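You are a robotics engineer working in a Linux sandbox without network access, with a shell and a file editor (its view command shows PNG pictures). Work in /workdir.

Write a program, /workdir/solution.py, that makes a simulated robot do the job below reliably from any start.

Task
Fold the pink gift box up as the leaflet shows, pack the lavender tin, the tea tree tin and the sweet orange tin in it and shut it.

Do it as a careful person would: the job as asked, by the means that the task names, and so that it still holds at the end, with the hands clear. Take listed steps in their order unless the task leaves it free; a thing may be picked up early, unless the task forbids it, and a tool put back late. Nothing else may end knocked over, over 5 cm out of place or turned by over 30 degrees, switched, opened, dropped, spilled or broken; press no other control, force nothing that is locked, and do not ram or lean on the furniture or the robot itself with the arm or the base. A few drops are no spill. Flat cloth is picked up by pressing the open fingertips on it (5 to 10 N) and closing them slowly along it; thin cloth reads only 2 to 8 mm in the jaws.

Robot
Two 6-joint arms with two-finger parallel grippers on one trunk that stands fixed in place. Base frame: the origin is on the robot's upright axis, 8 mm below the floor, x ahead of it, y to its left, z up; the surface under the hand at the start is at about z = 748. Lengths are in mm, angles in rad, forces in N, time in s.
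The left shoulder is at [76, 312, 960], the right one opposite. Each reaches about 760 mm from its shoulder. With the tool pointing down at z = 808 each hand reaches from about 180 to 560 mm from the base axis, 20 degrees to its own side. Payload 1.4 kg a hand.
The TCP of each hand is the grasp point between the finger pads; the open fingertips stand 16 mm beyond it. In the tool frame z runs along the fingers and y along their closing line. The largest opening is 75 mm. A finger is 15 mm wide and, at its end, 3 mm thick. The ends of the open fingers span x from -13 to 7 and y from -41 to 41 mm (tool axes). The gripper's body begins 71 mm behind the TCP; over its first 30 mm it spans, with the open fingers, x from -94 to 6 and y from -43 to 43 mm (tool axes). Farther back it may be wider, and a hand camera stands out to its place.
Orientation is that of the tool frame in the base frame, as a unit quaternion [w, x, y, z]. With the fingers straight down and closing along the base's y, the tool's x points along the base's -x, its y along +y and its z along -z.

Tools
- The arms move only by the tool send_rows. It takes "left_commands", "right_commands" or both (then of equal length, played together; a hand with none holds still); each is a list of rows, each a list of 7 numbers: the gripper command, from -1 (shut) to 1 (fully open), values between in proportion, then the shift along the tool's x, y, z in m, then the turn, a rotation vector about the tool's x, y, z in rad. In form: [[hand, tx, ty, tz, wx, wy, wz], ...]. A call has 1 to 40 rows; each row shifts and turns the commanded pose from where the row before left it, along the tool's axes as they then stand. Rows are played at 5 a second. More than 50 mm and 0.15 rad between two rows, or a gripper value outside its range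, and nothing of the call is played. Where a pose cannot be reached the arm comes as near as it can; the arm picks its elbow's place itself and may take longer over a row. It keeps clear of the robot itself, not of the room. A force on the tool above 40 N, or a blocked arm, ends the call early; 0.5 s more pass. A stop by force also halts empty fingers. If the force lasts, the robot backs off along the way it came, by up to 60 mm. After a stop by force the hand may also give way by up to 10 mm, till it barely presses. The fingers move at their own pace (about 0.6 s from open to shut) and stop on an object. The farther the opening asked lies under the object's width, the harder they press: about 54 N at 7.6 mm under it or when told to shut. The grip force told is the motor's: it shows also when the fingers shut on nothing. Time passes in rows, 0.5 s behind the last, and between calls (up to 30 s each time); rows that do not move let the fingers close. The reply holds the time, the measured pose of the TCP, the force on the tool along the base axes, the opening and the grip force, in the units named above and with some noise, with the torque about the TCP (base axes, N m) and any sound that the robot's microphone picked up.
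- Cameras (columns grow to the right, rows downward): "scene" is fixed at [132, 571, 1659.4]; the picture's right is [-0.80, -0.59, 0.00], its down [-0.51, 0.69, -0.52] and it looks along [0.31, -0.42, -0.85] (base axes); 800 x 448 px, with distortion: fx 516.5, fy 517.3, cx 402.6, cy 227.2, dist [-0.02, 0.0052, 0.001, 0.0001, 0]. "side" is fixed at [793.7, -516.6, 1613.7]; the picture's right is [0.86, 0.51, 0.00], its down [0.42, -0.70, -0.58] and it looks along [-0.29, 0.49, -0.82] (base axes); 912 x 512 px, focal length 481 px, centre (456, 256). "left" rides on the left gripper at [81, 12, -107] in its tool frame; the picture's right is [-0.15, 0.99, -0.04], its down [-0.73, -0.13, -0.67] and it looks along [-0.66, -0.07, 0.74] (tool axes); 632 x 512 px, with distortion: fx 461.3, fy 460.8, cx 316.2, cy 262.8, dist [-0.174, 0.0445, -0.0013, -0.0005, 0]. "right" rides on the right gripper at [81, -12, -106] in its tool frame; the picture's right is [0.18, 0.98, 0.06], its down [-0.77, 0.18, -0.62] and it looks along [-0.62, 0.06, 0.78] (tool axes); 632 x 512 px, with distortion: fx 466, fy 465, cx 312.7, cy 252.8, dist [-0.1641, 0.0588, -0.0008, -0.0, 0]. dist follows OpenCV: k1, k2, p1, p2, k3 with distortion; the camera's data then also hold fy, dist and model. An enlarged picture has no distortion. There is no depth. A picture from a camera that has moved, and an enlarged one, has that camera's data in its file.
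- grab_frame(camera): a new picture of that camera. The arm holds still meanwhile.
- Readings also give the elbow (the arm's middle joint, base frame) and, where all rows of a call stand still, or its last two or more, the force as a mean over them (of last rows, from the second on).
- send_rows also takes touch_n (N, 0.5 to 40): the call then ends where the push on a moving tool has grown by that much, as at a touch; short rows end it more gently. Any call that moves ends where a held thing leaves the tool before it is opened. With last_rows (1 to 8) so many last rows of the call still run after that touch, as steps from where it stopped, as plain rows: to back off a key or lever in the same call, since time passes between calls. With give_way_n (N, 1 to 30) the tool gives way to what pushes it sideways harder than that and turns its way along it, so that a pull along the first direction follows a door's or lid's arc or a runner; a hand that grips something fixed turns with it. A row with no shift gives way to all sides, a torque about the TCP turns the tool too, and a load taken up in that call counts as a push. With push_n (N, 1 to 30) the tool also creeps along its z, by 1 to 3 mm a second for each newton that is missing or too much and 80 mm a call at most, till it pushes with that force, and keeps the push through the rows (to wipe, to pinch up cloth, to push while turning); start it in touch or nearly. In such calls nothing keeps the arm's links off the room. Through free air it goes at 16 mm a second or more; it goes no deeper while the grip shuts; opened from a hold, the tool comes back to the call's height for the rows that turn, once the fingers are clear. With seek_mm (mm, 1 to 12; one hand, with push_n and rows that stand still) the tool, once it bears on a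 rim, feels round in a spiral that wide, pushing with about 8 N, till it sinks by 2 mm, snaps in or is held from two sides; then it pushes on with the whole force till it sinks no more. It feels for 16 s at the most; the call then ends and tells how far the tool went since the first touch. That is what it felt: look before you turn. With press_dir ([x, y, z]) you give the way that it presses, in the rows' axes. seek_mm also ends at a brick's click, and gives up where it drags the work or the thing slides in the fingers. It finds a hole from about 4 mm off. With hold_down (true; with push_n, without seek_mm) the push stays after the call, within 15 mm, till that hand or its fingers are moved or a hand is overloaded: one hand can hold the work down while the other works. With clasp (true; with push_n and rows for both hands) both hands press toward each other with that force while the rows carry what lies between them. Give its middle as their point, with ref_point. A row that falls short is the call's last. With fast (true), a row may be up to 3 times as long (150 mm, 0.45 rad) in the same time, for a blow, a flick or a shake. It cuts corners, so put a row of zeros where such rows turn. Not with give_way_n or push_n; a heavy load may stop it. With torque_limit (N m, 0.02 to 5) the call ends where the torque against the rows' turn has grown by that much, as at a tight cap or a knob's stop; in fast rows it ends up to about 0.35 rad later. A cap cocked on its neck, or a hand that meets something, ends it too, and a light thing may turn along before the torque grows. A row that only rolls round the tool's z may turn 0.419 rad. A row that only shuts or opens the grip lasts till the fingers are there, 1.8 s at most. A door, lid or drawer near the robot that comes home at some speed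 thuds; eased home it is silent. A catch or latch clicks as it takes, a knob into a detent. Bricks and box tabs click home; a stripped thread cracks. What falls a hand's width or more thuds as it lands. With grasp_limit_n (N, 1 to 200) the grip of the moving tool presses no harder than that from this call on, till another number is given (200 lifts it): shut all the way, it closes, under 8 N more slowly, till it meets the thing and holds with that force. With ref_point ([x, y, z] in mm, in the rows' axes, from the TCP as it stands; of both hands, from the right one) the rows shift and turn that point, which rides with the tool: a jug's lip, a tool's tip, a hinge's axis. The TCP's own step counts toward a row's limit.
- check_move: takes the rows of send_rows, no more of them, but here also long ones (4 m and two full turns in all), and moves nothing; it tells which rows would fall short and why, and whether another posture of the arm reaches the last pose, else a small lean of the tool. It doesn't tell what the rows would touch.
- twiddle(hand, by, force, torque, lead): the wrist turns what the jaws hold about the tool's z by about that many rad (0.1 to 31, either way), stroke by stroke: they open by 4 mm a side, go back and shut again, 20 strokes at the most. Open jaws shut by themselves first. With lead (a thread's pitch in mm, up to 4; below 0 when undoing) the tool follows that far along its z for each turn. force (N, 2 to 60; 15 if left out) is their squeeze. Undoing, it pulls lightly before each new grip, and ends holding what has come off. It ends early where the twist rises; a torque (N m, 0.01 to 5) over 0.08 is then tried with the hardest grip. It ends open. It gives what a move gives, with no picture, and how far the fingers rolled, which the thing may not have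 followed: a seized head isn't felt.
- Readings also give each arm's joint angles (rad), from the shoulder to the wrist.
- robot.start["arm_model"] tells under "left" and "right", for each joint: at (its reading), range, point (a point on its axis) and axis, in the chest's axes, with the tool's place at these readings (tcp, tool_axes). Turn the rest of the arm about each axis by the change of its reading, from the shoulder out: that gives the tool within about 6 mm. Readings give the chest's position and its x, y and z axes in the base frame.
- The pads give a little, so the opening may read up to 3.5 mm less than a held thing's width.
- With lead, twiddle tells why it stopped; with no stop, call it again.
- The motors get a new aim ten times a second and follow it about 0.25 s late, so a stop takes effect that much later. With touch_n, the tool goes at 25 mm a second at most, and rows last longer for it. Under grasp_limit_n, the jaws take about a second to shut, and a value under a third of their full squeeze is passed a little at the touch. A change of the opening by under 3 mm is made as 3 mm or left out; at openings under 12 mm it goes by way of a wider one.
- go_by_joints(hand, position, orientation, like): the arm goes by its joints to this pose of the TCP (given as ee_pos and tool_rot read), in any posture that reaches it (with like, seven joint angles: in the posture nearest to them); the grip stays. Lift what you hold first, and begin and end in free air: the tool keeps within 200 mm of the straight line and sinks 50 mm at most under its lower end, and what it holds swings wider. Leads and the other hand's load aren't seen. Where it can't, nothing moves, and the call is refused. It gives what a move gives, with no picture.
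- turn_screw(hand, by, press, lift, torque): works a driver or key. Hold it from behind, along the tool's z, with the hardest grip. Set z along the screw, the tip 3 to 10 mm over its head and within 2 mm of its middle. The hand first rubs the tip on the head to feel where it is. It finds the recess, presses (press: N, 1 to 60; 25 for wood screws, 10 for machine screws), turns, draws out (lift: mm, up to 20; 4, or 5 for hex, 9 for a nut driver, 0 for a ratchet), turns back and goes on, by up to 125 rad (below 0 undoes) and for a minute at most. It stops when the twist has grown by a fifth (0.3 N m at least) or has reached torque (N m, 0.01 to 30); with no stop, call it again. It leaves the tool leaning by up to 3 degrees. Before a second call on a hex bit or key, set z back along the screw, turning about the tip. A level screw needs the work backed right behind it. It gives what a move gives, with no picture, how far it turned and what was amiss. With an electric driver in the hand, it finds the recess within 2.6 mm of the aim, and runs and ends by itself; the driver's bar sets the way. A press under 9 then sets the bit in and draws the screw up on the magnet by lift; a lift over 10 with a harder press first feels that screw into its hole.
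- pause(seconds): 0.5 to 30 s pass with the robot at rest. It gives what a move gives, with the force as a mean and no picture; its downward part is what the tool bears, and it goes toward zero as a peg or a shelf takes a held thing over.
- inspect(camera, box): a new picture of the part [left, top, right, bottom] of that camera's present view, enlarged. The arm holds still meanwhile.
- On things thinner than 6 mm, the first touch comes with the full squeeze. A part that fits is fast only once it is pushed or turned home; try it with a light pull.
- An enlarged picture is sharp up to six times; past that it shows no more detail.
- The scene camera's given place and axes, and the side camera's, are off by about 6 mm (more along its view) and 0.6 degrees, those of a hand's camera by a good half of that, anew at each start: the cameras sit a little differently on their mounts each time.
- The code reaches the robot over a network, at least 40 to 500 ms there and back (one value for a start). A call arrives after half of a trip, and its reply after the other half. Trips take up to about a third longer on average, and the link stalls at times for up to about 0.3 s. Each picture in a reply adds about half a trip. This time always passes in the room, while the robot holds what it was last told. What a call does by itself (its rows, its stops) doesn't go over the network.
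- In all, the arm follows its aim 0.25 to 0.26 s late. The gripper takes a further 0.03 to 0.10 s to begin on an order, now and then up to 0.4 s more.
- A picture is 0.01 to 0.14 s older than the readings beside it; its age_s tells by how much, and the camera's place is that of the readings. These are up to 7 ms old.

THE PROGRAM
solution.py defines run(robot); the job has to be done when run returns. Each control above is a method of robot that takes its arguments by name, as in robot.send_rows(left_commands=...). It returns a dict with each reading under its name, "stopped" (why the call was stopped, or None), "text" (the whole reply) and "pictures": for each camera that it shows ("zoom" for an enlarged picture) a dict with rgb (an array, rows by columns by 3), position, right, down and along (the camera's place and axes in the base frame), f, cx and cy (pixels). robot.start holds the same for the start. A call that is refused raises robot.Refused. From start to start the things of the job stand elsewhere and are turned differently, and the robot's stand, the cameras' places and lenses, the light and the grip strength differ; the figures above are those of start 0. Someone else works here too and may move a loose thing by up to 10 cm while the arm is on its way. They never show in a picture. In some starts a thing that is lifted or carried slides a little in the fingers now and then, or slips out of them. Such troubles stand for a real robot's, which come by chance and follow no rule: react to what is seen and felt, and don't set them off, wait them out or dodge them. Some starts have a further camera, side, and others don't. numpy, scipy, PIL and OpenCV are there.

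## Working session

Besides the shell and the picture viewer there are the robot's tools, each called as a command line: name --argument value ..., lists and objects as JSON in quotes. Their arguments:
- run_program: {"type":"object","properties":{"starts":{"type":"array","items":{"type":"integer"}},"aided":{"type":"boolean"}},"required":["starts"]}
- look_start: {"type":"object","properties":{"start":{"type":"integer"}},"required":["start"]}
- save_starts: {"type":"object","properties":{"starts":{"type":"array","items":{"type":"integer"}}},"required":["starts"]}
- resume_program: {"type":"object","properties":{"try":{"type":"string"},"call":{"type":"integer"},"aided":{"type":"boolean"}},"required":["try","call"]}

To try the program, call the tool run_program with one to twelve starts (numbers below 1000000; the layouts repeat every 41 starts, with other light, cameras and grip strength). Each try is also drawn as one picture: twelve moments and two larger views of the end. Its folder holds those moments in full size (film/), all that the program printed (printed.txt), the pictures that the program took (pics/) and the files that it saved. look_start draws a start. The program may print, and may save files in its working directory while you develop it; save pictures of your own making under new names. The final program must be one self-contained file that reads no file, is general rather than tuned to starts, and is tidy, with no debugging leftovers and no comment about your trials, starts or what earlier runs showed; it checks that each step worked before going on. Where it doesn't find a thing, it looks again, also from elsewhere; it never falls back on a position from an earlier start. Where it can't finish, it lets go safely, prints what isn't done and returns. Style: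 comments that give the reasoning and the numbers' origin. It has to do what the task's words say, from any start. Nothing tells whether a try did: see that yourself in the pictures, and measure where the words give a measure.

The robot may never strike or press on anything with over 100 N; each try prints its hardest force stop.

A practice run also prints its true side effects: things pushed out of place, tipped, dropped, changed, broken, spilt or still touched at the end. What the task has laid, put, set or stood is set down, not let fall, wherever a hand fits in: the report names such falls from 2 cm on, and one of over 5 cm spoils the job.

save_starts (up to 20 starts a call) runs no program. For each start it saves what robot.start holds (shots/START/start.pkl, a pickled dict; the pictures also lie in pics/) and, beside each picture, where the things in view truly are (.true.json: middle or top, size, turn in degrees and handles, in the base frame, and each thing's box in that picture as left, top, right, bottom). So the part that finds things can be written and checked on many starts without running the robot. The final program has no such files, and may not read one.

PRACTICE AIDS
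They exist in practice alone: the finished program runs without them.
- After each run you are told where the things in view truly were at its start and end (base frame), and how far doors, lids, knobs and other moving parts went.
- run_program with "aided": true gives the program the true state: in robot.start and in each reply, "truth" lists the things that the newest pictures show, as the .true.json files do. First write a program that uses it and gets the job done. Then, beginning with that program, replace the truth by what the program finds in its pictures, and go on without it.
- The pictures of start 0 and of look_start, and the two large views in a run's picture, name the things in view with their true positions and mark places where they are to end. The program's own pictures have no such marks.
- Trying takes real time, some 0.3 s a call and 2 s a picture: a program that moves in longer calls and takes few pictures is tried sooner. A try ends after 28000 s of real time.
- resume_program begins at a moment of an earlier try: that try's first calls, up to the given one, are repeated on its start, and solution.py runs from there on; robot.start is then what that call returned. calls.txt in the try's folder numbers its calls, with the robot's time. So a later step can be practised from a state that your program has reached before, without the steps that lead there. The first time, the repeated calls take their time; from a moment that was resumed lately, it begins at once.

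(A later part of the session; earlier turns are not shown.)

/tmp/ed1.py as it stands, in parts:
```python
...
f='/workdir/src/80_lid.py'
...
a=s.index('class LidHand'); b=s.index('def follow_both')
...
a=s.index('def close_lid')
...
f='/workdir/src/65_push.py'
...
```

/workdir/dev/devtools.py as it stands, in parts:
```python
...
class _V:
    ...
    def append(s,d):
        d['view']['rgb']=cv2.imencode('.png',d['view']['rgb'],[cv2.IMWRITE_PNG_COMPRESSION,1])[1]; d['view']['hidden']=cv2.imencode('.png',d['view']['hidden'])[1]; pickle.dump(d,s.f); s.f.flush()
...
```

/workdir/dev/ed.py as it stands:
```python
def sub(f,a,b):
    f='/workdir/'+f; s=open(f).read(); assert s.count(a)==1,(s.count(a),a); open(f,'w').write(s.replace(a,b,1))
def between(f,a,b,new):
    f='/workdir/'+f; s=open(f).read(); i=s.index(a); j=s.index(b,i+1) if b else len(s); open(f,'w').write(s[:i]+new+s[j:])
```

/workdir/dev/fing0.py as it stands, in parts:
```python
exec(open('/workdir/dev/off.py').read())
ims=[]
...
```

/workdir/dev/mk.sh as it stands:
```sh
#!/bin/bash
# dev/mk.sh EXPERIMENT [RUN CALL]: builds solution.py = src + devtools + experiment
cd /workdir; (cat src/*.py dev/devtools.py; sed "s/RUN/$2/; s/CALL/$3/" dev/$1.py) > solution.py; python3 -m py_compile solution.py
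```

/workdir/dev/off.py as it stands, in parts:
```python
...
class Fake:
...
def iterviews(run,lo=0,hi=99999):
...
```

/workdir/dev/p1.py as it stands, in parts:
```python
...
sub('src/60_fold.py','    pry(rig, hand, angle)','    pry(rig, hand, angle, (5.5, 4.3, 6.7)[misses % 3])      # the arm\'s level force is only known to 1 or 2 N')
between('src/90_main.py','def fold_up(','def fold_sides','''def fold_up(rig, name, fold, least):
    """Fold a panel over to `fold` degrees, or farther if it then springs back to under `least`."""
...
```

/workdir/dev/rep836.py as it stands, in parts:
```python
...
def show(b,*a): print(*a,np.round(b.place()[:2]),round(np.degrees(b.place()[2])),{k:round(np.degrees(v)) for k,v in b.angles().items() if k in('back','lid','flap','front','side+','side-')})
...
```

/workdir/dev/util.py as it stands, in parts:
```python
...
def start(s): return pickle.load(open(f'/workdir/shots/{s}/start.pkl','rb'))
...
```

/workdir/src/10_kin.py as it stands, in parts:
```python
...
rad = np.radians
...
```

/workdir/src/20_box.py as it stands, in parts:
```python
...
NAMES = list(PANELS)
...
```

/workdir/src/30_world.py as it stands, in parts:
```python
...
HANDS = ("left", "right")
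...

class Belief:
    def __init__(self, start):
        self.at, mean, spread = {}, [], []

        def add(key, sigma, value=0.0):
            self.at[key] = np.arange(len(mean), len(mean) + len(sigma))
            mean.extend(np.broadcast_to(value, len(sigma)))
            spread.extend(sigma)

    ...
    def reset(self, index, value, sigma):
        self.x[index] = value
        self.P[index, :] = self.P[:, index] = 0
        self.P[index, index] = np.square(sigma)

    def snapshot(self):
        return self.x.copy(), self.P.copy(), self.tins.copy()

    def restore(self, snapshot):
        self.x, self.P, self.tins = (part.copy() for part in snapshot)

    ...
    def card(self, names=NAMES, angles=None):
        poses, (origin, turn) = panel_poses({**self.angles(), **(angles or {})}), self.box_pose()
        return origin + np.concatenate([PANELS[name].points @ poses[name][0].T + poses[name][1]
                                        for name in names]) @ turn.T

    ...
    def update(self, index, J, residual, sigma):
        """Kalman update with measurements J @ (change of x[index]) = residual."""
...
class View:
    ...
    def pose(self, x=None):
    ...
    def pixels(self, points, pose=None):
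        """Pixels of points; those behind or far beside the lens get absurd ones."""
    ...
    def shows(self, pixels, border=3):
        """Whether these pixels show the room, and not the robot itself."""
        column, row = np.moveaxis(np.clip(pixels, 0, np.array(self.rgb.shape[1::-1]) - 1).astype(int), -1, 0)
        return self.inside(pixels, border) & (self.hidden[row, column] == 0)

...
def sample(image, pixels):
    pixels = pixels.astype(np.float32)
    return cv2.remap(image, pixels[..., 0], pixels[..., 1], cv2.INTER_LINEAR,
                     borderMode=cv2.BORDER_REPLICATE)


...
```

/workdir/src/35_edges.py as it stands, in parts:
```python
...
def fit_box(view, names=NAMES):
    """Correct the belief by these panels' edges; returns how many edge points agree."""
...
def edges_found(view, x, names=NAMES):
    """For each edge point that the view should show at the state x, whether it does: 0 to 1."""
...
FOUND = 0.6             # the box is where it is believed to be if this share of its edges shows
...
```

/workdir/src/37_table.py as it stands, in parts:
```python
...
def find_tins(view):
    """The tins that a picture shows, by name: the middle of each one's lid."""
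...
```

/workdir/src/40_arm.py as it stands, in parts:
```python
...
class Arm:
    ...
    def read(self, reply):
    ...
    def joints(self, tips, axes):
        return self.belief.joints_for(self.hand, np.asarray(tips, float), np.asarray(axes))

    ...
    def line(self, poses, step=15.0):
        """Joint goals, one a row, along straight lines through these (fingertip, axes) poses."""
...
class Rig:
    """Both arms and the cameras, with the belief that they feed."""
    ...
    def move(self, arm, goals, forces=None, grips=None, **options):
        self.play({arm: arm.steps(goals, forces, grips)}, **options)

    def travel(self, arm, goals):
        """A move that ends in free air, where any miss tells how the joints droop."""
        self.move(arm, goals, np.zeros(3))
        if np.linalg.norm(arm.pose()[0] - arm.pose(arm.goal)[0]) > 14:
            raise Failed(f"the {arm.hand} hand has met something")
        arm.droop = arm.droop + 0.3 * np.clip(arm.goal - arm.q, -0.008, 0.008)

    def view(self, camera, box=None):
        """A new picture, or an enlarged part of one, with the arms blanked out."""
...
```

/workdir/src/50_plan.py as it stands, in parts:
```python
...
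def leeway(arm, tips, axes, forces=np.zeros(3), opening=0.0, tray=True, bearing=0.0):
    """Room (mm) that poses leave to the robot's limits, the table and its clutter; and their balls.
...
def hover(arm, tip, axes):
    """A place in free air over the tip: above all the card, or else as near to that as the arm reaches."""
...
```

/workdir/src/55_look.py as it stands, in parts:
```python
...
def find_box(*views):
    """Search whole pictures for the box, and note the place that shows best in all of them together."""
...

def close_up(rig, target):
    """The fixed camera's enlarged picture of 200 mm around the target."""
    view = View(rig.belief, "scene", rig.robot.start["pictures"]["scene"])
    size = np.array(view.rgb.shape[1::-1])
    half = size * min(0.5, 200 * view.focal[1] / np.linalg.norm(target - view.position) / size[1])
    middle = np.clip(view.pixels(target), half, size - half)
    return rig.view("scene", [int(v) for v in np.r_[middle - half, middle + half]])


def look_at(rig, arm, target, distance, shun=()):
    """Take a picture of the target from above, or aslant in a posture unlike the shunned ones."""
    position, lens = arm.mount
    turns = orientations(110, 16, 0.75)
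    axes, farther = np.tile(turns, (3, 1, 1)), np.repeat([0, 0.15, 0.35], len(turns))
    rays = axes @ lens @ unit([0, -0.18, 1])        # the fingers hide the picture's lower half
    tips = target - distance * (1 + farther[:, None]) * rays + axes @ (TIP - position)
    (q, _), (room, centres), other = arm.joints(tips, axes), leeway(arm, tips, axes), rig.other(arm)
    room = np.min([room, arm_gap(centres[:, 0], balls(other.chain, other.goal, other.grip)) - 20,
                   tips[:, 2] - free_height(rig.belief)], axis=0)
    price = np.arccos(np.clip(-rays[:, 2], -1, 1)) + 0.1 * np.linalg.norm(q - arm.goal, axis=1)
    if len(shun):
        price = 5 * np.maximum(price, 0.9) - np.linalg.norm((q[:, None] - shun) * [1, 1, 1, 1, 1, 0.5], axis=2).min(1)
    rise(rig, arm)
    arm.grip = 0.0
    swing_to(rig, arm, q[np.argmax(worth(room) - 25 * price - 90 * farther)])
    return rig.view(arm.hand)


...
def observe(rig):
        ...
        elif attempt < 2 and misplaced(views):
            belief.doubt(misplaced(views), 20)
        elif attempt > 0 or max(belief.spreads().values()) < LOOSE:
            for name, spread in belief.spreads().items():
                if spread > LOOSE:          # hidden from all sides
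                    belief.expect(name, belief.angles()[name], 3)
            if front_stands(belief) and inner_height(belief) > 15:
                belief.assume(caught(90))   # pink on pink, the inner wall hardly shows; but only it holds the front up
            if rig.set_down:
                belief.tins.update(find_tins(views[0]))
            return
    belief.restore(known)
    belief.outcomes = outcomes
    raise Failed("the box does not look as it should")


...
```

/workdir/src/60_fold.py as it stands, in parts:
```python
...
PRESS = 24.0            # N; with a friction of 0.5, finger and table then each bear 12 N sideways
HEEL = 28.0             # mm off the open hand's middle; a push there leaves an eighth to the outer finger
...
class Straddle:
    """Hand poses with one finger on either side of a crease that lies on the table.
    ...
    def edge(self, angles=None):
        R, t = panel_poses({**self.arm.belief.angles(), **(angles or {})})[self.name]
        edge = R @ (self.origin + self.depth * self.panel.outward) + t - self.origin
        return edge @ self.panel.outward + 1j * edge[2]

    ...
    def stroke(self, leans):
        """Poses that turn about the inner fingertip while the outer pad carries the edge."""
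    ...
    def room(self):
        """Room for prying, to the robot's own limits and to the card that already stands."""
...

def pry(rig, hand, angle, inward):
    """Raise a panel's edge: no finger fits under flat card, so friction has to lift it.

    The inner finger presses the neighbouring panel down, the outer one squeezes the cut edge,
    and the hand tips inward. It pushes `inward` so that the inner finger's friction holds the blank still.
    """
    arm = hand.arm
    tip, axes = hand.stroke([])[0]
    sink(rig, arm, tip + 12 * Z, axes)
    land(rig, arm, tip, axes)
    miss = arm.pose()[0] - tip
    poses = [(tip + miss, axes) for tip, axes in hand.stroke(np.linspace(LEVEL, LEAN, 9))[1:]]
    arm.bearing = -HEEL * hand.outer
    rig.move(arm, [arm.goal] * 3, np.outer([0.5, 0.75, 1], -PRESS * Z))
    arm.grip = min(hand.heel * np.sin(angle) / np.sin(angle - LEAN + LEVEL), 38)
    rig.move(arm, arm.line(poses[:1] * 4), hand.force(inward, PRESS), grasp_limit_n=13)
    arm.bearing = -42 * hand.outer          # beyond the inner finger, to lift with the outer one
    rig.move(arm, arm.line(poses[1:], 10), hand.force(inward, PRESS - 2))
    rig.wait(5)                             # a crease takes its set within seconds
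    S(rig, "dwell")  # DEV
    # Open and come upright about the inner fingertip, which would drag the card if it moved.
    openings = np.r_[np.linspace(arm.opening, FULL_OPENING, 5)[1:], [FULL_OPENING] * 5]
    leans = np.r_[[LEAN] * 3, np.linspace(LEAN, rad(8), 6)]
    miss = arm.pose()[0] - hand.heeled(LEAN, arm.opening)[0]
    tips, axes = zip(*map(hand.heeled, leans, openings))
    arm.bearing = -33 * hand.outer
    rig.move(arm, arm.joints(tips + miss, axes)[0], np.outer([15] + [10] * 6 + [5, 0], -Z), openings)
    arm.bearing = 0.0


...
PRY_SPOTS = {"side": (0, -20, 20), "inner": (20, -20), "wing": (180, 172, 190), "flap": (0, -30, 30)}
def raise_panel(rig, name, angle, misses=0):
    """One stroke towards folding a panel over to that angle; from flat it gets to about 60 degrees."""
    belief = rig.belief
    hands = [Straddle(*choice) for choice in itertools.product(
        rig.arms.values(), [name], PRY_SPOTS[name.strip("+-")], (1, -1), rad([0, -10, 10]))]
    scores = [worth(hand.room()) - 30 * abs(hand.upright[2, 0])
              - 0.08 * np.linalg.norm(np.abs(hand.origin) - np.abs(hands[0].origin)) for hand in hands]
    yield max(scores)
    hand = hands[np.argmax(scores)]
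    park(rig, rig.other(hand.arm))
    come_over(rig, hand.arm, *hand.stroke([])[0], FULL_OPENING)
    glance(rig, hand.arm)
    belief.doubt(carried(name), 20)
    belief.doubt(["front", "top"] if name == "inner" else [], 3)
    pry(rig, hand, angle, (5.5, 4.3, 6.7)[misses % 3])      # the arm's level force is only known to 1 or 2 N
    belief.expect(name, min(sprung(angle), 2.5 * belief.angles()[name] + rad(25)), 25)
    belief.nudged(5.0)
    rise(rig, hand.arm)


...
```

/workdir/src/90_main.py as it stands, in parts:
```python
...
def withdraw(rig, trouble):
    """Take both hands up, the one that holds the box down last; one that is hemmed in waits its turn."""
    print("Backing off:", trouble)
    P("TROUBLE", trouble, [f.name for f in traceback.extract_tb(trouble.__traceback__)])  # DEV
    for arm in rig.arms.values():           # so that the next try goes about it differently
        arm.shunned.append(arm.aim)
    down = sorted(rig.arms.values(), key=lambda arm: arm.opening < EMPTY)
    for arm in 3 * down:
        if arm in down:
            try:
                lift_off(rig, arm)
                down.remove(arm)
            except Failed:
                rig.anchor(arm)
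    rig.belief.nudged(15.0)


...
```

```bash
cd /workdir && cat > dev/t1089.py <<'E'
exec(open('/workdir/dev/off.py').read())
run=sys.argv[1]; lo,hi=int(sys.argv[2]),int(sys.argv[3])
vs=list(iterviews(run,lo,hi))
for i,v in enumerate(vs):
    nx=next((w for w in vs[i+1:] if np.abs(w.d['x']-v.d['x']).max()>1e-6),v)
    f0=edges_found(v,v.d['x']); f1=edges_found(v,nx.d['x'])
    px=v.pixels(nx.belief.card(['floor'] if 'floor' in NAMES else NAMES[:1]),v.pose(nx.d['x'])); pk=sample(v.pink,px[None])[0,v.shows(px)]
    print(v.d['n'],v.camera[:2],v.d['who'][:6],len(f0),f'{f0.mean():.2f}->{f1.mean():.2f}' if len(f0) and len(f1) else '', f'pk {np.median(pk):.2f}/{np.median(v.pink):.2f}' if len(pk) else '', end=' | ' if i%3<2 else '\n')
E
python3 dev/t1089.py 118_start1089 0 340 2>&1 | tail -30; sed -n 272,290p src/30_world.py
```

```text
7 sc search 191 0.02->0.69 pk 0.37/0.08 | 8 sc survey 335 0.67->0.15 pk 0.38/0.08 | 11 ri look_a 228 0.07->1.00 pk 0.17/-0.05
16 ri look_a 279 0.57->0.89 pk 0.16/-0.02 | 19 ri look_a 177 0.51->0.99 pk 0.17/0.14 | 24 ri look_a 206 0.73->0.88 pk 0.16/0.16
27 ri look_a 150 1.00->1.00 pk 0.16/0.16 | 34 le look_a 187 0.08->1.00 pk 0.25/0.03 | 39 le look_a 161 0.40->1.00 pk 0.25/0.04
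42 le look_a 164 0.97->0.98 pk 0.25/0.03 | 45 le look_a 181 0.98->0.99 pk 0.25/0.04 | 48 le look_a 173 1.00->1.00 pk 0.25/0.04
51 le look_a 0   | 54 le look_a 0   | 61 ri look_a 262 1.00->0.95 pk 0.16/-0.03
64 ri look_a 229 1.00->0.93 pk 0.15/-0.06 | 68 ri glance 100 0.98->0.51 pk 0.17/-0.01 | 88 ri look_a 188 0.41->0.99 pk 0.17/-0.02
93 ri look_a 267 0.39->1.00 pk 0.16/-0.02 | 94 sc close_ 270 0.12->0.21 pk 0.36/0.12 | 100 ri glance 101 0.97->0.24 pk 0.17/-0.01
120 ri look_a 183 0.77->1.00 pk 0.17/-0.03 | 125 ri look_a 337 0.54->0.99 pk 0.17/-0.04 | 126 sc close_ 338 0.23->0.21 pk 0.37/0.12
132 ri glance 129 0.82->0.23 pk 0.17/-0.02 | 152 ri look_a 234 0.66->0.99 pk 0.17/-0.03 | 157 ri look_a 338 0.68->0.97 pk 0.16/-0.04
158 sc close_ 346 0.22->0.23 pk 0.37/0.12 | 161 ri look_a 392 0.56->0.87 pk 0.16/-0.07 | 168 ri look_a 363 0.59->0.85 pk 0.16/-0.04
169 sc close_ 342 0.23->0.23 pk 0.36/0.11 | 172 ri look_a 187 0.99->0.99 pk 0.17/-0.05 | 175 ri look_a 222 0.97->0.97 pk 0.17/-0.03
176 sc close_ 341 0.22->0.22 pk 0.37/0.11 | 180 ri glance 145 1.00->0.61 pk 0.17/-0.02 | 200 ri look_a 297 0.28->1.00 pk 0.17/-0.04
205 ri look_a 282 0.24->0.99 pk 0.17/-0.05 | 206 sc close_ 292 0.19->0.21 pk 0.36/0.10 | 209 ri look_a 193 0.99->1.00 pk 0.17/-0.06
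214 ri look_a 263 0.99->0.99 pk 0.16/-0.04 | 215 sc close_ 268 0.21->0.21 pk 0.36/0.11 | 219 ri glance 143 0.92->0.50 pk 0.17/-0.02
239 ri look_a 280 0.82->1.00 pk 0.18/-0.05 | 244 ri look_a 289 0.96->0.97 pk 0.17/-0.06 | 245 sc close_ 260 0.23->0.22 pk 0.37/0.11
251 ri glance 142 0.97->0.38 pk 0.18/-0.04 | 271 ri look_a 386 0.70->1.00 pk 0.18/-0.05 | 276 ri look_a 265 0.69->0.98 pk 0.17/-0.06
277 sc close_ 279 0.21->0.21 pk 0.37/0.11 | 283 ri glance 142 0.97->0.07 pk 0.17/-0.02 | 296 ri look_a 238 1.00->0.01 pk 0.17/-0.04
297 sc close_ 316 0.01->0.76 pk 0.36/0.11 | 300 sc search 334 0.16->0.88 pk 0.38/0.08 | 303 ri look_a 311 0.03->0.92 pk 0.17/-0.04
306 ri look_a 261 0.00->0.99 pk 0.18/-0.06 | 307 sc close_ 357 0.75->0.01 pk 0.38/0.11 | 312 ri look_a 428 0.88->0.88 pk 0.17/-0.05
313 sc close_ 315 0.00->0.01 pk 0.38/0.11 | 318 sc search 334 0.15->0.88 pk 0.37/0.08 | 321 ri look_a 315 0.01->0.93 pk 0.17/-0.06
326 ri look_a 336 0.04->0.95 pk 0.17/-0.05 | 327 sc close_ 356 0.76->0.01 pk 0.38/0.11 | 330 ri look_a 357 0.97->0.82 pk 0.17/-0.07
331 sc close_ 316 0.00->0.01 pk 0.38/0.11 | 334 sc search 334 0.16->0.16 pk 0.39/0.08 | def pinkness(rgb):
    """Blue and red against green, for the light there is: about 0.3 more on the card than on wood or grey."""
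    return rgb @ np.float32([0.6, -1.6, 1]) / (0.7 * cv2.blur(rgb.max(2), (41, 41)) + 12)
```

```bash
cd /workdir && sed -n '166,$p' src/55_look.py | cut -c1-140; sed -n 13,53p src/30_world.py | cut -c1-140; sed -n 189,209p src/30_world.py | cut -c1-140; sed -n 76,117p src/35_edges.py | cut -c1-140
```

```text
def survey(rig):
    """Learn both arms' errors from pictures of the flat blank, whose shape is known, and map the table."""
    belief, views = rig.belief, []
    for arm in rig.arms.values():
        rig.anchor(arm)
        arm.grip = 0.0
    search_box(rig)
    views.append(rig.view("scene"))
    for arm in (rig.right, rig.left):
        park(rig, rig.other(arm))
        postures = []
        for distance in (400, 330, 300, 280, 280):
            views.append(look_at(rig, arm, belief.on_panel("floor", 30 * Y), distance, shun=postures))
            postures.append(arm.goal)
            if not recognise(views[-1:]):
                find_box(views[-1])
    for number, view in enumerate(sweep(rig)):
        views.append(view)
        belief.tins.update(find_tins(view))
        if number >= 3 and len(belief.tins) == len(TIN_RINGS):
            break
    if not belief.tins:
        raise Failed("the tins are nowhere to be seen")
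    belief.clutter = Clutter(views, belief.tins.values())
    def __init__(self, start):
        self.at, mean, spread = {}, [], []

        def add(key, sigma, value=0.0):
            self.at[key] = np.arange(len(mean), len(mean) + len(sigma))
            mean.extend(np.broadcast_to(value, len(sigma)))
            spread.extend(sigma)

        # The spreads follow the robot's data sheet: the hand is off by 2 to 6 degrees, which
        # the small wrist motors account for, and cameras by 6 mm and 0.6 degrees or half of it.
        for hand in HANDS:
            add((hand, "joints"), rad([0.5, 0.4, 0.4, 2.8, 1.4, 2.5]))
            add((hand, "sag"), [0.004, 0.004], [0.007, 0.004])
            add((hand, "stand"), [11, 3, 2.5, 0.006, 0.007, 0.004], [0, 0, 0, 0, -0.008, 0])
            add((hand, "camera"), [3.5, 3.5, 4.5, 0.006, 0.006, 0.006])
        for camera in ("scene", "side"):
            add((camera, "camera"), [8, 8, 8, 0.011, 0.011, 0.011])
        add("shake", [0.0] * 6)             # what the model leaves open in one picture
        add("box", [0, 0, 12, 0], [400, 0, TABLE_HEIGHT, 0])    # x, y, z, yaw
        add("creases", [0.0] * len(CREASES))
        self.x = np.array(mean, float)
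        self.P = np.diag(np.square(spread))
        self.chains = {hand: Chain(start, hand) for hand in HANDS}
        self.clutter, self.tins = None, {}
        # Ways that the last step may have ended, the likeliest first: {crease: (degrees, give or take)}.
        self.outcomes = []

    def reset(self, index, value, sigma):
        self.x[index] = value
        self.P[index, :] = self.P[:, index] = 0
        self.P[index, index] = np.square(sigma)

    def snapshot(self):
        return self.x.copy(), self.P.copy(), self.tins.copy()

    def restore(self, snapshot):
        self.x, self.P, self.tins = (part.copy() for part in snapshot)

    def loosen(self, index, sigma):
        self.P[index, index] += np.square(sigma)

    def __init__(self, belief, camera, picture, arm=None):
        self.belief, self.camera, self.rgb = belief, camera, picture["rgb"]
        self.smooth = cv2.GaussianBlur(self.rgb.astype(np.float32), (0, 0), 0.8)
        self.pink = pinkness(self.smooth)
        black = np.uint8((self.smooth.max(2) < 70) & (np.ptp(self.smooth, axis=2) < 20))    # the grippers
        self.focal = np.array([picture["f"], picture.get("fy", picture["f"])])
        self.centre = np.array([picture["cx"], picture["cy"]]) - 0.5    # as array indices
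        self.dist = np.array(picture.get("dist", [0] * 5), float)
        self.position = np.array(picture["position"], float)
        self.axes = np.array([picture[key] for key in ("right", "down", "along")], float).T
        self.index = np.r_[belief.at[camera, "camera"], belief.at["shake"]]
        self.q = None
        if arm is not None:                 # a hand camera is kept in the tool's frame
            self.q = arm.q + arm.slack()
            self.position, self.axes = arm.mount
            self.index = np.r_[self.index, belief.arm_index(camera)]
            for side in (1, -1):
                outline = np.r_[FINGER_OUTLINE + arm.opening / 2 * Y, [[7, 0, -60], [7, 0, -110], [7, 65, -110]]]
                cv2.fillPoly(black, [np.int32(self.pixels(outline * [1, side, 1], self.mount(belief.x)))], 1)
        self.hidden = cv2.dilate(cv2.erode(black, np.ones((9, 9))), np.ones((19, 19)))

def align(view, index, outline, contrast, noise, least):
    """Update the belief so that a model's edges lie on the picture's.

    outline(x) gives the edges' pixels at the state x, the pixels of points a little outside
    them, of points a little along them, and which of them can be seen. contrast(grid)
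    scores the places on a line across each edge. Returns each edge point's agreement; with
    less than `least` of it in all, the belief stays as it was.
    """
    belief = view.belief
    index = index[np.diag(belief.P)[index] > 1e-12]
    values, vectors = np.linalg.eigh(belief.P[np.ix_(index, index)])
    root = vectors * np.sqrt(np.maximum(values, 0))
    rng = np.random.default_rng(0)
    before, x = (belief.x, belief.P), belief.x
    for stage in range(3):
        pixels, outside, along, seen = outline(x)
        across = normals_of(pixels, outside, along)
        seen = seen() & view.inside(pixels, -30 if stage == 0 else 3)
        agreement = np.zeros(len(pixels))
        if seen.sum() < least:
            break
        J = belief.jacobian(lambda x: np.sum(outline(x)[0] * across, 1)[seen], x, index)
        reach = int(min(70, 5 + 3 * np.linalg.norm(J @ root, axis=1).max()) if stage == 0 else 12 / stage)
        steps = np.arange(-reach - 4, reach + 4.1, 0.5)
        grid = pixels[seen, None] + across[seen, None] * steps[:, None]
        score = contrast(grid) * view.inside(grid)
        left, middle, right = score[:, :-2], score[:, 1:-1], score[:, 2:]
        peak = (middle > left) & (middle >= right) & (middle > 1)
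        place = steps[1:-1] + 0.25 * (right - left) / np.maximum(2 * middle - left - right, 1e-6)
        strongest = np.argsort(-middle * peak, axis=1)[:, :4]
        offsets = np.take_along_axis(np.where(peak, place, 1e3), strongest, 1)
        belief.x, belief.P = before
        chosen, agreement[seen] = best_match(J @ root, offsets + (J @ (x - belief.x)[index])[:, None],
                                             0.4 + 0.3 * noise, 12 if stage == 0 else 1, rng)
        belief.update(index, J, chosen, noise / np.sqrt(agreement[seen] + 1e-12))
        x = belief.x
    view.matched = pixels[seen], agreement[seen]  # DEV
    if agreement.sum() < least:
        belief.x, belief.P = before
        agreement[:] = 0
    return agreement
```

```bash
cd /workdir/dev && cat > /tmp/e.py <<'E'
exec(open('ed.py').read())
sub('src/30_world.py','''            add((camera, "camera"), [8, 8, 8, 0.011, 0.011, 0.011])''','''            add((camera, "camera"), FIXED_CAMERA)''')
sub('src/30_world.py','''class Belief:''','''FIXED_CAMERA = [8, 8, 8, 0.011, 0.011, 0.011]       # how far its given place and axes may be off


class Belief:''')
sub('src/55_look.py','''def look_at(''','''def recalibrate(view):
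    """A half-hidden box can mislead the fixed camera: learn its errors afresh if more edges then show."""
    belief = view.belief
    before, found = belief.snapshot(), edges_found(view, belief.x)
    if len(found) > 100 and found.mean() < FOUND + 0.1:
        belief.reset(belief.at[view.camera, "camera"], 0, FIXED_CAMERA)
        fit_box(view)
        if edges_found(view, belief.x).sum() < max(found.mean() + 0.15, FOUND) * len(found):
            belief.restore(before)
        else: P("   recalibrated", found.mean().round(2), edges_found(view, belief.x).mean().round(2))  # DEV


def look_at(''')
sub('src/55_look.py','''            if rig.set_down:
                belief.tins.update(find_tins(views[0]))
''','''            if rig.set_down:
                belief.tins.update(find_tins(views[0]))
            recalibrate(views[-1])
''')
sub('src/55_look.py','''                find_box(views[-1])
    for number''','''                find_box(views[-1])
    recalibrate(views[0])
    for number''')
E
python3 /tmp/e.py; sed -n 1,16p ../src/30_world.py
cat > t1089b.py <<'E'
exec(open('/workdir/dev/off.py').read())
ev=[]
def P(*a): ev.append((cur,)+tuple(float(x) for x in a[1:]))
def D(*a): pass
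run=sys.argv[1]; prev=None; first=None; sh=[]
for v in iterviews(run):
    if v.d['who']=='survey' and v.camera=='scene': first=v
    if first is not None and v.d['who']=='glance':
        first.belief.x,first.belief.P=v.d['x'].copy(),v.d['P'].copy(); cur='survey'; s0=edges_found(first,first.belief.x).mean(); recalibrate(first); first=None
    if prev is not None and v.d['who']=='glance':
        prev.belief.x,prev.belief.P=v.d['x'].copy(),v.d['P'].copy(); cur=prev.d['n']; f=edges_found(prev,prev.belief.x); sh.append(f.mean() if len(f) else 1); recalibrate(prev)
    prev=v if v.d['who']=='close_up' else None
print(run,f'survey {s0:.2f} closeups med {np.median(sh):.2f} min {min(sh):.2f}',[(e[0],round(e[1],2),round(e[2],2)) for e in ev[:8]])
E
ls -d ../runs/114* ../runs/118* | xargs -n1 basename | xargs -P6 -n1 python3 t1089b.py 2>&1 | cut -c1-230
```

```text
# ---------------------------------------------------------------------------
# What is believed about the world: one Kalman filter over the arms' and cameras' errors,
# the box's place and its creases.
# ---------------------------------------------------------------------------

HANDS = ("left", "right")
TABLE_HEIGHT = 745.0    # a first guess only: the robot stands up to 1 cm higher or lower


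FIXED_CAMERA = [8, 8, 8, 0.011, 0.011, 0.011]       # how far its given place and axes may be off


class Belief:
    def __init__(self, start):
114_start899 survey 0.66 closeups med 0.91 min 0.80 []
114_start865 survey 0.85 closeups med 0.98 min 0.87 []
114_start894 survey 0.99 closeups med 0.97 min 0.89 []
114_start915 survey 0.92 closeups med 0.99 min 0.82 []
114_start878 survey 0.84 closeups med 0.98 min 0.89 []
114_start870 survey 0.81 closeups med 0.97 min 0.63 []
118_start1089 survey 0.15 closeups med 0.21 min 0.21 [('survey', 0.15, 0.79), (94, 0.21, 0.91), (126, 0.21, 0.96), (176, 0.22, 0.94), (215, 0.21, 0.9), (245, 0.22, 0.91), (277, 0.21, 0.92)]
114_start934 survey 0.97 closeups med 0.89 min 0.81 []
114_start941 survey 0.96 closeups med 0.98 min 0.95 []
114_start937 survey 0.12 closeups med 0.96 min 0.92 [('survey', 0.12, 0.99)]
114_start942 survey 0.90 closeups med 0.89 min 0.73 []
118_start1096 survey 0.99 closeups med 0.99 min 0.92 []
```

```bash
cd /workdir && grep -n "^def " src/75_carry.py; sed -n '/^def make_room/,$p' src/75_carry.py | cut -c1-140; sed -n 67,78p src/60_fold.py; awk '$1>=146 && $1<=172' runs/118_start1096/detail.txt | cut -c1-150 | head -16
```

```text
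7:def carry_way(hand, goal):
21:def handles(belief):
27:def carry(rig, goal, walls=()):
58:def right_wall(rig, name):
63:def drag(rig, goal):
90:def apart(places, place):
96:def moved(belief, points, places):
101:def support(belief, places):
107:def open_places(belief):
122:def prospect(belief, step):
127:def best_place(rig, step, elsewhere):
157:def perform(plan):
163:def make_room(rig, step, elsewhere):
def make_room(rig, step, elsewhere):
    """Move the box to where the step goes best, in stages if no one hand reaches all the way.

    `elsewhere` asks for a new place, because the step has been tried in vain at this one.
    """
    belief = rig.belief
    goal = best_place(rig, step, elsewhere) if elsewhere or prospect(belief, step) < GOOD - 3 else None
    move = carry if handles(belief) else drag
    for _ in range(3):
        here = belief.place()
        if goal is None or apart(here, goal) < 12:
            return
        stages = [here + share * (goal - here) * [1, 1, move is carry] for share in (1, 0.7, 0.4)]
        perform(move(rig, max(stages, key=lambda stage: min(next(move(rig, stage)), 3))))
        observe(rig)
    def room(self):
        """Room for prying, to the robot's own limits and to the card that already stands."""
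        tips, axes = map(np.array, zip(*self.stroke([LEAN / 2, LEAN]) + [self.heeled(LEAN, 15)]))
        belief = self.arm.belief
        card = belief.card([name for name in NAMES if name not in carried(self.name)])
        card = card[card[:, 2] > belief.table() + 12]
        room = leeway(self.arm, tips, axes, -PRESS * Z, [FULL_OPENING] * 3 + [15], bearing=-HEEL * self.outer)[0].min()
        if len(card):
            room = min([room] + [2 * hand_gap(card, *self.heeled(lean, opening), opening) for lean, opening
                                 in ((LEVEL, FULL_OPENING), (LEAN, FULL_OPENING), (LEAN, 20))])
        return room

146 RAISE_PANEL s- 163 1 score 8
153 glance l -1.0,0.7,0.1
155 sink l -111,-26,11 err 1.3,0.3,0.1 F 0.0,0.0,0.0 |3| 
157 land l -111,-28,4.7 err 1.6,-1.8,5.7 F 0.0,0.0,-2.5 |9| 
159 land l -110,-28,4.1 err 2.2,-1.8,5.1 F 0.0,0.0,-5.0 |8| 
161 pry l -110,-29,2.0 err 0.1,-1.5,-1.7 F 0.0,0.0,-24 |26| 
163 pry l -106,-27,3.5 err 1.8,0.8,-0.3 F 4.3,0.0,-24 |21| open 55.9 5.9 box=[446, -13, 747],205,t0
165 pry l -74,-29,2.2 err 23,-1.5,-23 F 4.3,0.0,-22 |17| open 6.7 0.0 box=[447, -12, 747],205,t0
166 299s == dwell box=[447, -12, 747],205,t0
168 pry l -108,-32,6.2 err -0.2,-2.0,1.1 F 0.0,0.0,0.0 |7| box=[446, -12, 747],205,t0
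```

```bash
cd /workdir && python3 - <<'E'
import re
s=open('src/30_world.py').read()
s=s.replace('''lower


FIXED_CAMERA = [8, 8, 8, 0.011, 0.011, 0.011]       #''','''lower
FIXED_CAMERA = [8, 8, 8, 0.011, 0.011, 0.011]       #''')
open('src/30_world.py','w').write(s)
E
sed -n 90,156p src/75_carry.py | cut -c1-140; sed -n '/^def sink/,/^def /p' src/50_plan.py src/40_arm.py | cut -c1-140; sed -n '/^def come_over/,/^def /p' src/50_plan.py | cut -c1-140; sed -n '/    def line/,/    def /p' src/40_arm.py | cut -c1-140; sed -n 43,62p runs/118_start1096/log.txt | cut -c1-110
```

```text
def apart(places, place):
    """A distance between places (x, y, yaw) of the box."""
    step = places - place
    return np.linalg.norm([step[..., 0], 0.5 * step[..., 1], 200 * wrap(step[..., 2])], axis=0)


def moved(belief, points, places):
    """Where points of the box would be with the box at each of these places."""
    return points @ about(2, -places[:, 2]) + (places * [1, 1, 0] + belief.box_pose()[0] * Z)[:, None]


def support(belief, places):
    """How far within the table's edge the panels lie that the box rests on."""
    feet = grid((-90, 90), (-WALL_Y, WALL_Y if "back" in belief.folded() else 170))
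    return belief.clutter.inside(moved(belief, feet, places)).min(1)


def open_places(belief):
    """Places that the box can be slid to in a straight line, where it lies well on the table."""
    here = belief.place()
    yaws = here[2] + (wrap(HOME[2] + rad(np.arange(-56, 41, 4)) - here[2]) if handles(belief) else np.zeros(1))
    places = np.array(list(itertools.product(range(335, 490, 10), range(-345, 130, 15), yaws)))

    def gap(places):
        return belief.clutter.gap(moved(belief, belief.in_box(belief.card()[::3]), places)).min(1)

    places = places[support(belief, places) > min(5, support(belief, here[None])[0])]
    for share, least in ((1, 12), (0.7, 3), (0.4, 3)):
        places = places[gap(here + share * (places - here)) >= min(least, gap(here[None])[0] + 12 * share - 7)]
    return places


def prospect(belief, step):
    """The step's score, unless the box has crept so far over the table's edge that this matters more."""
    return min(next(step()), support(belief, belief.place()[None])[0] + 20)


def best_place(rig, step, elsewhere):
    """Climb from the open place nearest home to one where the step has room; None: stay."""
    belief = rig.belief
    here, everywhere = belief.place(), open_places(belief)

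    def merit(place):
        before = belief.snapshot()
        belief.put(place)
        score = prospect(belief, step)
        belief.restore(before)
        return min(score, GOOD) - apart(place, HOME) / 20

    staying = merit(here) + (2.5 if handles(belief) else GOOD + apart(here, HOME) / 20)
    if elsewhere:
        staying, everywhere = staying - 15, everywhere[apart(everywhere, here) > 25]
    best, centre = -np.inf, HOME
    for count, spacing in ((25, 30), (120, 11)):        # finely only while no place will do
        places = everywhere
        for _ in range(count):
            places = places[GOOD - apart(places, HOME) / 20 > max(best, staying) + 0.5]
            if not len(places) or spacing < 30 and max(best, staying) > -4:
                break
            place = places[np.argmin(apart(places, centre) + 0.2 * apart(places, HOME))]
            value = merit(place)
            if value > best:
                best, centre = value, place
            places = places[apart(places, place) > min(max(0.3 * (GOOD - value), 14), spacing)]
    return centre if best > staying else None


def sink(rig, arm, tip, axes):
    """Lower a hand that hovers over the tip, slowing down at the end."""
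    top = arm.pose(arm.goal)[0]
    way = [tip + (top - tip) * [0.25, 0.25, 0.5], tip + 5 * Z, tip]
    rig.travel(arm, arm.line([(place, axes) for place in way]))


def park(rig, arm):
def come_over(rig, arm, tip, axes, opening=0.0):
    rise(rig, arm)
    arm.grip = opening
    swing_to(rig, arm, arm.joints(hover(arm, tip, axes), axes)[0])


def sink(rig, arm, tip, axes):
    def line(self, poses, step=15.0):
        """Joint goals, one a row, along straight lines through these (fingertip, axes) poses."""
        tips, axes = [], []
        tip, R = self.pose(self.goal)
        for next_tip, next_R in poses:
            turn = rotvec(next_R @ R.T)
            count = int(np.ceil(max(np.linalg.norm(next_tip - tip), 170 * np.linalg.norm(turn), 0.1) / step))
            for share in np.arange(1, count + 1) / count:
                tips.append(tip + share * (next_tip - tip))
                axes.append(rot(share * turn) @ R)
            tip, R = next_tip, next_R
        goals, room = self.joints(tips, axes)
        if room.min() < -0.02:
            raise Failed(f"the {self.hand} hand cannot reach along its way")
        return goals

    def swing(self, goal):
626 RAISE_PANEL s- 163 1 score -90
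TROUBLE the hands have no room for that ['attempt', 'perform', 'perform']
  636 1150s obs[4] at 439,-75,190 e(-2,-2,-4,-1)
637 RAISE_PANEL s- 163 2 score -6
TROUBLE the right hand cannot reach along its way ['attempt', 'perform', 'perform', 'spy', 'raise_panel', 'pry
  659 1183s obs[9] at 440,-74,190 e(-1,-1,-4,-1)
660 RAISE_PANEL s- 163 3 score -51
TROUBLE the right hand cannot reach along its way ['attempt', 'perform', 'perform', 'spy', 'raise_panel', 'pry
  693 1248s obs[20] at 440,-75,190 e(-1,-2,-4,-1)
694 RAISE_PANEL s- 163 4 score -35
TROUBLE the right hand cannot reach along its way ['attempt', 'perform', 'perform', 'spy', 'raise_panel', 'pry
  716 1282s obs[9] at 439,-74,190 e(-2,-1,-4,-1)
717 RAISE_PANEL s- 163 5 score -18
TROUBLE the right hand cannot reach along its way ['attempt', 'perform', 'perform', 'spy', 'raise_panel', 'pry
  750 1346s obs[20] at 440,-75,190 e(-1,-2,-4,-1)
751 RAISE_PANEL s- 163 6 score -60
TROUBLE the right hand cannot reach along its way ['attempt', 'perform', 'perform', 'spy', 'raise_panel', 'pry
  773 1380s obs[9] at 440,-74,190 e(-1,-2,-4,-1)
774 RAISE_PANEL s- 163 7 score -115
TROUBLE the hands have no room for that ['attempt', 'perform', 'perform']
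```

```bash
cd /workdir && sed -n '/^def hover/,/^def come_over/p;/^def leeway/,/^def /p' src/50_plan.py | cut -c1-140; sed -n '/    def joints(/,/    def /p' src/40_arm.py | cut -c1-140; grep -n "room" src/10_kin.py | cut -c1-150; sed -n '/^def perform/,/^def /p' src/75_carry.py
```

```text
def leeway(arm, tips, axes, forces=np.zeros(3), opening=0.0, tray=True, bearing=0.0):
    """Room (mm) that poses leave to the robot's limits, the table and its clutter; and their balls.

    The robot checks the commanded pose, which a pressing arm lags well behind, so both count.
    """
    chain, belief, opening = arm.chain, arm.belief, np.asarray(opening, float)[..., None, None]
    q, room = arm.joints(tips, axes)
    command = arm.loaded(q, forces, bearing)
    room = np.minimum(room, np.minimum(command - chain.low + [0, 0, 0.1, 0, 0, 0], chain.high - command).min(-1))
    centres = balls(chain, np.stack([q, command], axis=-2), opening[..., None])
    above = (centres[..., 0, 3:, 2] - RADII[3:]).min(-1) - belief.table()
    rooms = [250 * room - 8, body_gap(chain, centres).min(-1) - 6, 1.5 * above - 6]
    rooms += [100 * np.linalg.norm(q - posture, axis=-1) - 3 for posture in arm.shunned]
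    if belief.clutter:
        hand = tips[..., None, :] + (HAND_BALLS[:, :3] + opening * HAND_SHIFTS) @ axes.swapaxes(-1, -2)
        rooms.append((belief.clutter.gap(hand, tray) - HAND_BALLS[:, 3]).min(-1))
        rooms.append(belief.clutter.gap(centres[..., 0, len(TOOL_BALLS), :]) - WRIST_BELOW)
        # A push on card that overhangs the table would flip the box off it.
        rooms.append(belief.clutter.inside(tips + bearing * axes[..., 1]) + np.where(forces[..., 2] < -4, -15, 500))
    return np.min(rooms, axis=0), centres


def orientations(directions, rolls, spread):
def hover(arm, tip, axes):
    """A place in free air over the tip: above all the card, or else as near to that as the arm reaches."""
    card, inward = arm.belief.card(), unit((arm.chain.base - tip) * [1, 1, 0])
    lowest = max(arm.belief.table() + HOVER, tip[2] + 20)
    highest = max(free_height(arm.belief), lowest)
    shifts, heights = grid((0, 15, -15, 30, -30, 45, 60, 80), np.unique(np.linspace(lowest, highest, 4))).T[:2]
    places = tip + np.outer(shifts, inward) + np.outer(heights - tip[2], Z)
    room = np.minimum(leeway(arm, places, axes)[0], hand_gap(card, places, axes, arm.grip))
    return places[np.argmax(np.minimum(room, 25) - 0.1 * np.abs(shifts) + 0.2 * heights)]


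def swing_gap(rig, arm, first, last):
    """Least room on a swing from one set of joint angles to another."""
    q = np.linspace(first, last, 14)
    p, axes = rig.belief.tool_pose(arm.hand, q)
    tips, centres, other = p + axes @ TIP, balls(arm.chain, q, arm.grip), rig.other(arm)
    others = balls(other.chain, np.array([other.goal, other.command]), other.grip)
    return min(arm_gap(centres[:, None], others).min(), body_gap(arm.chain, centres).min(),
               hand_gap(rig.belief.card(), tips, axes, arm.grip).min(),
               tips[:, 2].min() - rig.belief.table() - 70)


def swing_to(rig, arm, goal):
    """Take a hand from free air to these joint angles, by a detour where the way is tight."""
    middle = (arm.goal + goal) / 2
    routes = [[goal], [middle - [0, 0.25, 0, 0, 0, 0], goal], [(middle + arm.rest()) / 2, goal],
              [arm.rest(), goal]]
    gaps = [min(swing_gap(rig, arm, a, b) for a, b in zip([arm.goal] + route, route)) for route in routes]
    for stop in routes[np.argmax(np.minimum(gaps, 25) - np.arange(len(routes)))]:
        rig.travel(arm, arm.swing(stop))


def rise(rig, arm):
    """Lift a hand straight off the work and on into free air."""
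    tip, axes = arm.pose(arm.goal)
    top = hover(arm, tip, axes)
    if top[2] > tip[2] + 21:
        halfway = tip + (top - tip) * [0.25, 0.25, 0.5]
        rig.travel(arm, arm.line([(halfway, axes), (top, axes)]))


def come_over(rig, arm, tip, axes, opening=0.0):
    def joints(self, tips, axes):
        return self.belief.joints_for(self.hand, np.asarray(tips, float), np.asarray(axes))

    def rest(self):
117:        """Joints for TCP poses, and the room (rad) to the nearest limit; below 0: unreachable."""
def perform(plan):
    if next(plan) < -60:
        raise Failed("the hands have no room for that")
    next(plan, None)


def make_room(rig, step, elsewhere):
```

```bash
cd /workdir && sed -n 116,150p src/10_kin.py | cut -c1-140; cat > dev/t1096.py <<'E'
exec(open('/workdir/dev/off.py').read())
def P(*a): pass
D=P
run='118_start1096'
f=Fake(0); f.start=pickle.load(open(f'/workdir/runs/{run}/start.pkl','rb')); rig=Rig(f); b=rig.belief
for lo in (123,603):
    vs=list(iterviews(run,lo+1,lo+22)); v=next(v for v in vs if v.d['who']=='glance'); w=vs[vs.index(v)+1]
    b.x,b.P=v.d['x'].copy(),v.d['P'].copy()
    hands=[Straddle(*c) for c in itertools.product(rig.arms.values(),['side-'],PRY_SPOTS['side'],(1,-1),rad([0,-10,10]))]
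    rooms=[h.room() for h in hands]; print([(a,round(max(r for r,h in zip(rooms,hands) if h.arm.hand==a))) for a in HANDS])
    arm=rig.arms[v.camera]; q=v.d['q'][v.camera]; ax=arm.pose(q)[1]
    h=min([h for h in hands if h.arm is arm],key=lambda h:100*np.linalg.norm(h.stroke([])[0][1]-ax)-h.room()*0.1)
    tip,axes=h.stroke([])[0]; arm.grip=75.; top=hover(arm,tip,axes); print(v.camera,'room',h.room(),'hover',top-tip,leeway(arm,top,axes)[0])
    for x in (v.d['x'],w.d['x']):
        b.x=x.copy(); t=tip+12*Z
        qq,r=arm.joints([top,t+(top-t)*[.25,.25,.5],t+5*Z,t],[axes]*4); print(r,qq[0],qq[-1])
    print(arm.chain.low,arm.chain.high)
E
python3 dev/t1096.py
```

```text
    def inverse(self, p, R):
        """Joints for TCP poses, and the room (rad) to the nearest limit; below 0: unreachable."""
        w = p - R @ self.tool - self.base
        azimuth = np.arctan2(w[..., 1], w[..., 0])
        M = about(2, -azimuth) @ R
        pitch = np.arctan2(M[..., 0, 2], M[..., 2, 2]) % (2 * np.pi)
        swing = -np.arcsin(np.clip(M[..., 1, 2], -1, 1))
        roll = np.arctan2(M[..., 1, 0], M[..., 1, 1])
        out = np.hypot(w[..., 0], w[..., 1]) - self.shoulder - self.wrist * np.sin(pitch)
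        up = w[..., 2] - self.wrist * np.cos(pitch)
        cos = (out ** 2 + up ** 2 - self.upper ** 2 - self.fore ** 2) / (2 * self.upper * self.fore)
        bend = np.arccos(np.clip(cos, -1, 1))
        shoulder = np.arctan2(out, up) - np.arctan2(self.fore * np.sin(bend),
                                                    self.upper + self.fore * np.cos(bend))
        elbow = bend - self.crank
        q = np.stack([azimuth, shoulder, elbow, pitch - shoulder - elbow, swing, roll], axis=-1)
        return q, np.minimum(q - self.low, self.high - q).min(-1)

    def tip_jacobian(self, q, aside=0.0):
        """How a fingertip, that far along the tool's y, moves (mm) per rad of each joint: 6 x 3."""
        p, R = self.forward(q[..., None, :] + 1e-5 * np.r_[np.zeros((1, 6)), np.eye(6)])
        tips = p + R @ (TIP + aside * Y)
        return (tips[..., 1:, :] - tips[..., :1, :]) / 1e-5
[('left', 17), ('right', -56)]
left room 17.118875692502222 hover [-26.73  13.63 114.56] 48.859364214662435
[0.23 0.02 0.04 0.06] [-0.47  1.03  0.67  1.25  0.18  0.7 ] [-0.47  1.32  0.5   1.13  0.18  0.7 ]
[ 0.21 -0.02  0.01  0.03] [-0.47  1.04  0.65  1.26  0.18  0.7 ] [-0.47  1.33  0.47  1.14  0.18  0.7 ]
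[-3.02 -1.54  0.44 -1.54 -1.54 -2.06] [2.58 2.06 3.05 1.54 1.54 2.06]
[('left', -48), ('right', -1)]
right room -1.395727137244167 hover [-27.41 -12.2  114.56] 27.884540174817346
[ 0.14 -0.   -0.03 -0.01] [ 0.26  1.07  0.67  1.39 -0.22  1.64] [ 0.27  1.39  0.43  1.3  -0.22  1.65]
[ 0.14 -0.   -0.03 -0.01] [ 0.26  1.07  0.67  1.39 -0.22  1.64] [ 0.27  1.39  0.43  1.3  -0.22  1.65]
[-2.58 -1.54  0.44 -1.54 -1.54 -2.06] [3.02 2.06 3.05 1.54 1.54 2.06]
```

```bash
cd /workdir/dev && cat > /tmp/e.py <<'E'
exec(open('ed.py').read())
sub('src/50_plan.py','''def rise(rig, arm):''','''def halfway(arm, tip, top, axes):
    """Halfway up from the tip to the top, and as nearly over the tip as the arm reaches."""
    places = tip + (top - tip) * [[share, share, 0.5] for share in (0.25, 0.5, 0.75)]
    return places[np.argmax(np.minimum(arm.joints(places, axes)[1], 0.02))]


def rise(rig, arm):''')
sub('src/50_plan.py','''        halfway = tip + (top - tip) * [0.25, 0.25, 0.5]
        rig.travel(arm, arm.line([(halfway, axes), (top, axes)]))''','''        rig.travel(arm, arm.line([(halfway(arm, tip, top, axes), axes), (top, axes)]))''')
sub('src/50_plan.py','''    top = arm.pose(arm.goal)[0]
    way = [tip + (top - tip) * [0.25, 0.25, 0.5], tip + 5 * Z, tip]''','''    way = [halfway(arm, tip, arm.pose(arm.goal)[0], axes), tip + 5 * Z, tip]''')
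sub('src/90_main.py','''        arm.shunned.append(arm.aim)''','''        arm.shunned = arm.shunned[-1:] + [arm.aim]''')
sub('src/90_main.py','''    for arm in rig.arms.values():           # so that the next try goes about it differently''','''    for arm in rig.arms.values():           # so that the next try differs from the last two''')
sub('src/60_fold.py','''def pry(rig, hand, angle, inward):''','''def pry(rig, hand, angle, inward, heel):''')
sub('src/60_fold.py','''    arm.bearing = -HEEL * hand.outer
    rig.move(arm, [arm.goal] * 3, np.outer([0.5, 0.75, 1], -PRESS * Z))''','''    arm.bearing = -heel * hand.outer
    rig.move(arm, [arm.goal] * 3, np.outer([0.5, 0.75, 1], -PRESS * Z))''')
sub('src/60_fold.py','''    pry(rig, hand, angle, (5.5, 4.3, 6.7)[misses % 3])      # the arm's level force is only known to 1 or 2 N''','''    # The level force is only known to 1 or 2 N, and a lean of 2 degrees lifts the outer finger over the edge.
    pry(rig, hand, angle, (5.5, 4.3, 6.7)[misses % 3], (HEEL, HEEL / 2)[misses % 2])''')
E
python3 /tmp/e.py; cd ..; grep -n "halfway\|pry(" src/*.py | cut -c1-130; dev/mk.sh first3
```

```text
src/50_plan.py:140:def halfway(arm, tip, top, axes):
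src/50_plan.py:151:        rig.travel(arm, arm.line([(halfway(arm, tip, top, axes), axes), (top, axes)]))
src/50_plan.py:162:    way = [halfway(arm, tip, arm.pose(arm.goal)[0], axes), tip + 5 * Z, tip]
src/60_fold.py:80:def pry(rig, hand, angle, inward, heel):
src/60_fold.py:129:    pry(rig, hand, angle, (5.5, 4.3, 6.7)[misses % 3], (HEEL, HEEL / 2)[misses % 2])
src/78_tins.py:58:        halfway = np.array([arm.joints(*tin_grasps(arm, (source + goal) / 2 + 60 * Z))[1] for arm in arms])
src/78_tins.py:60:        least = np.minimum(np.minimum(first, second), worth(200 * halfway - 8)[..., (turns + turns[:, None]) // 
```

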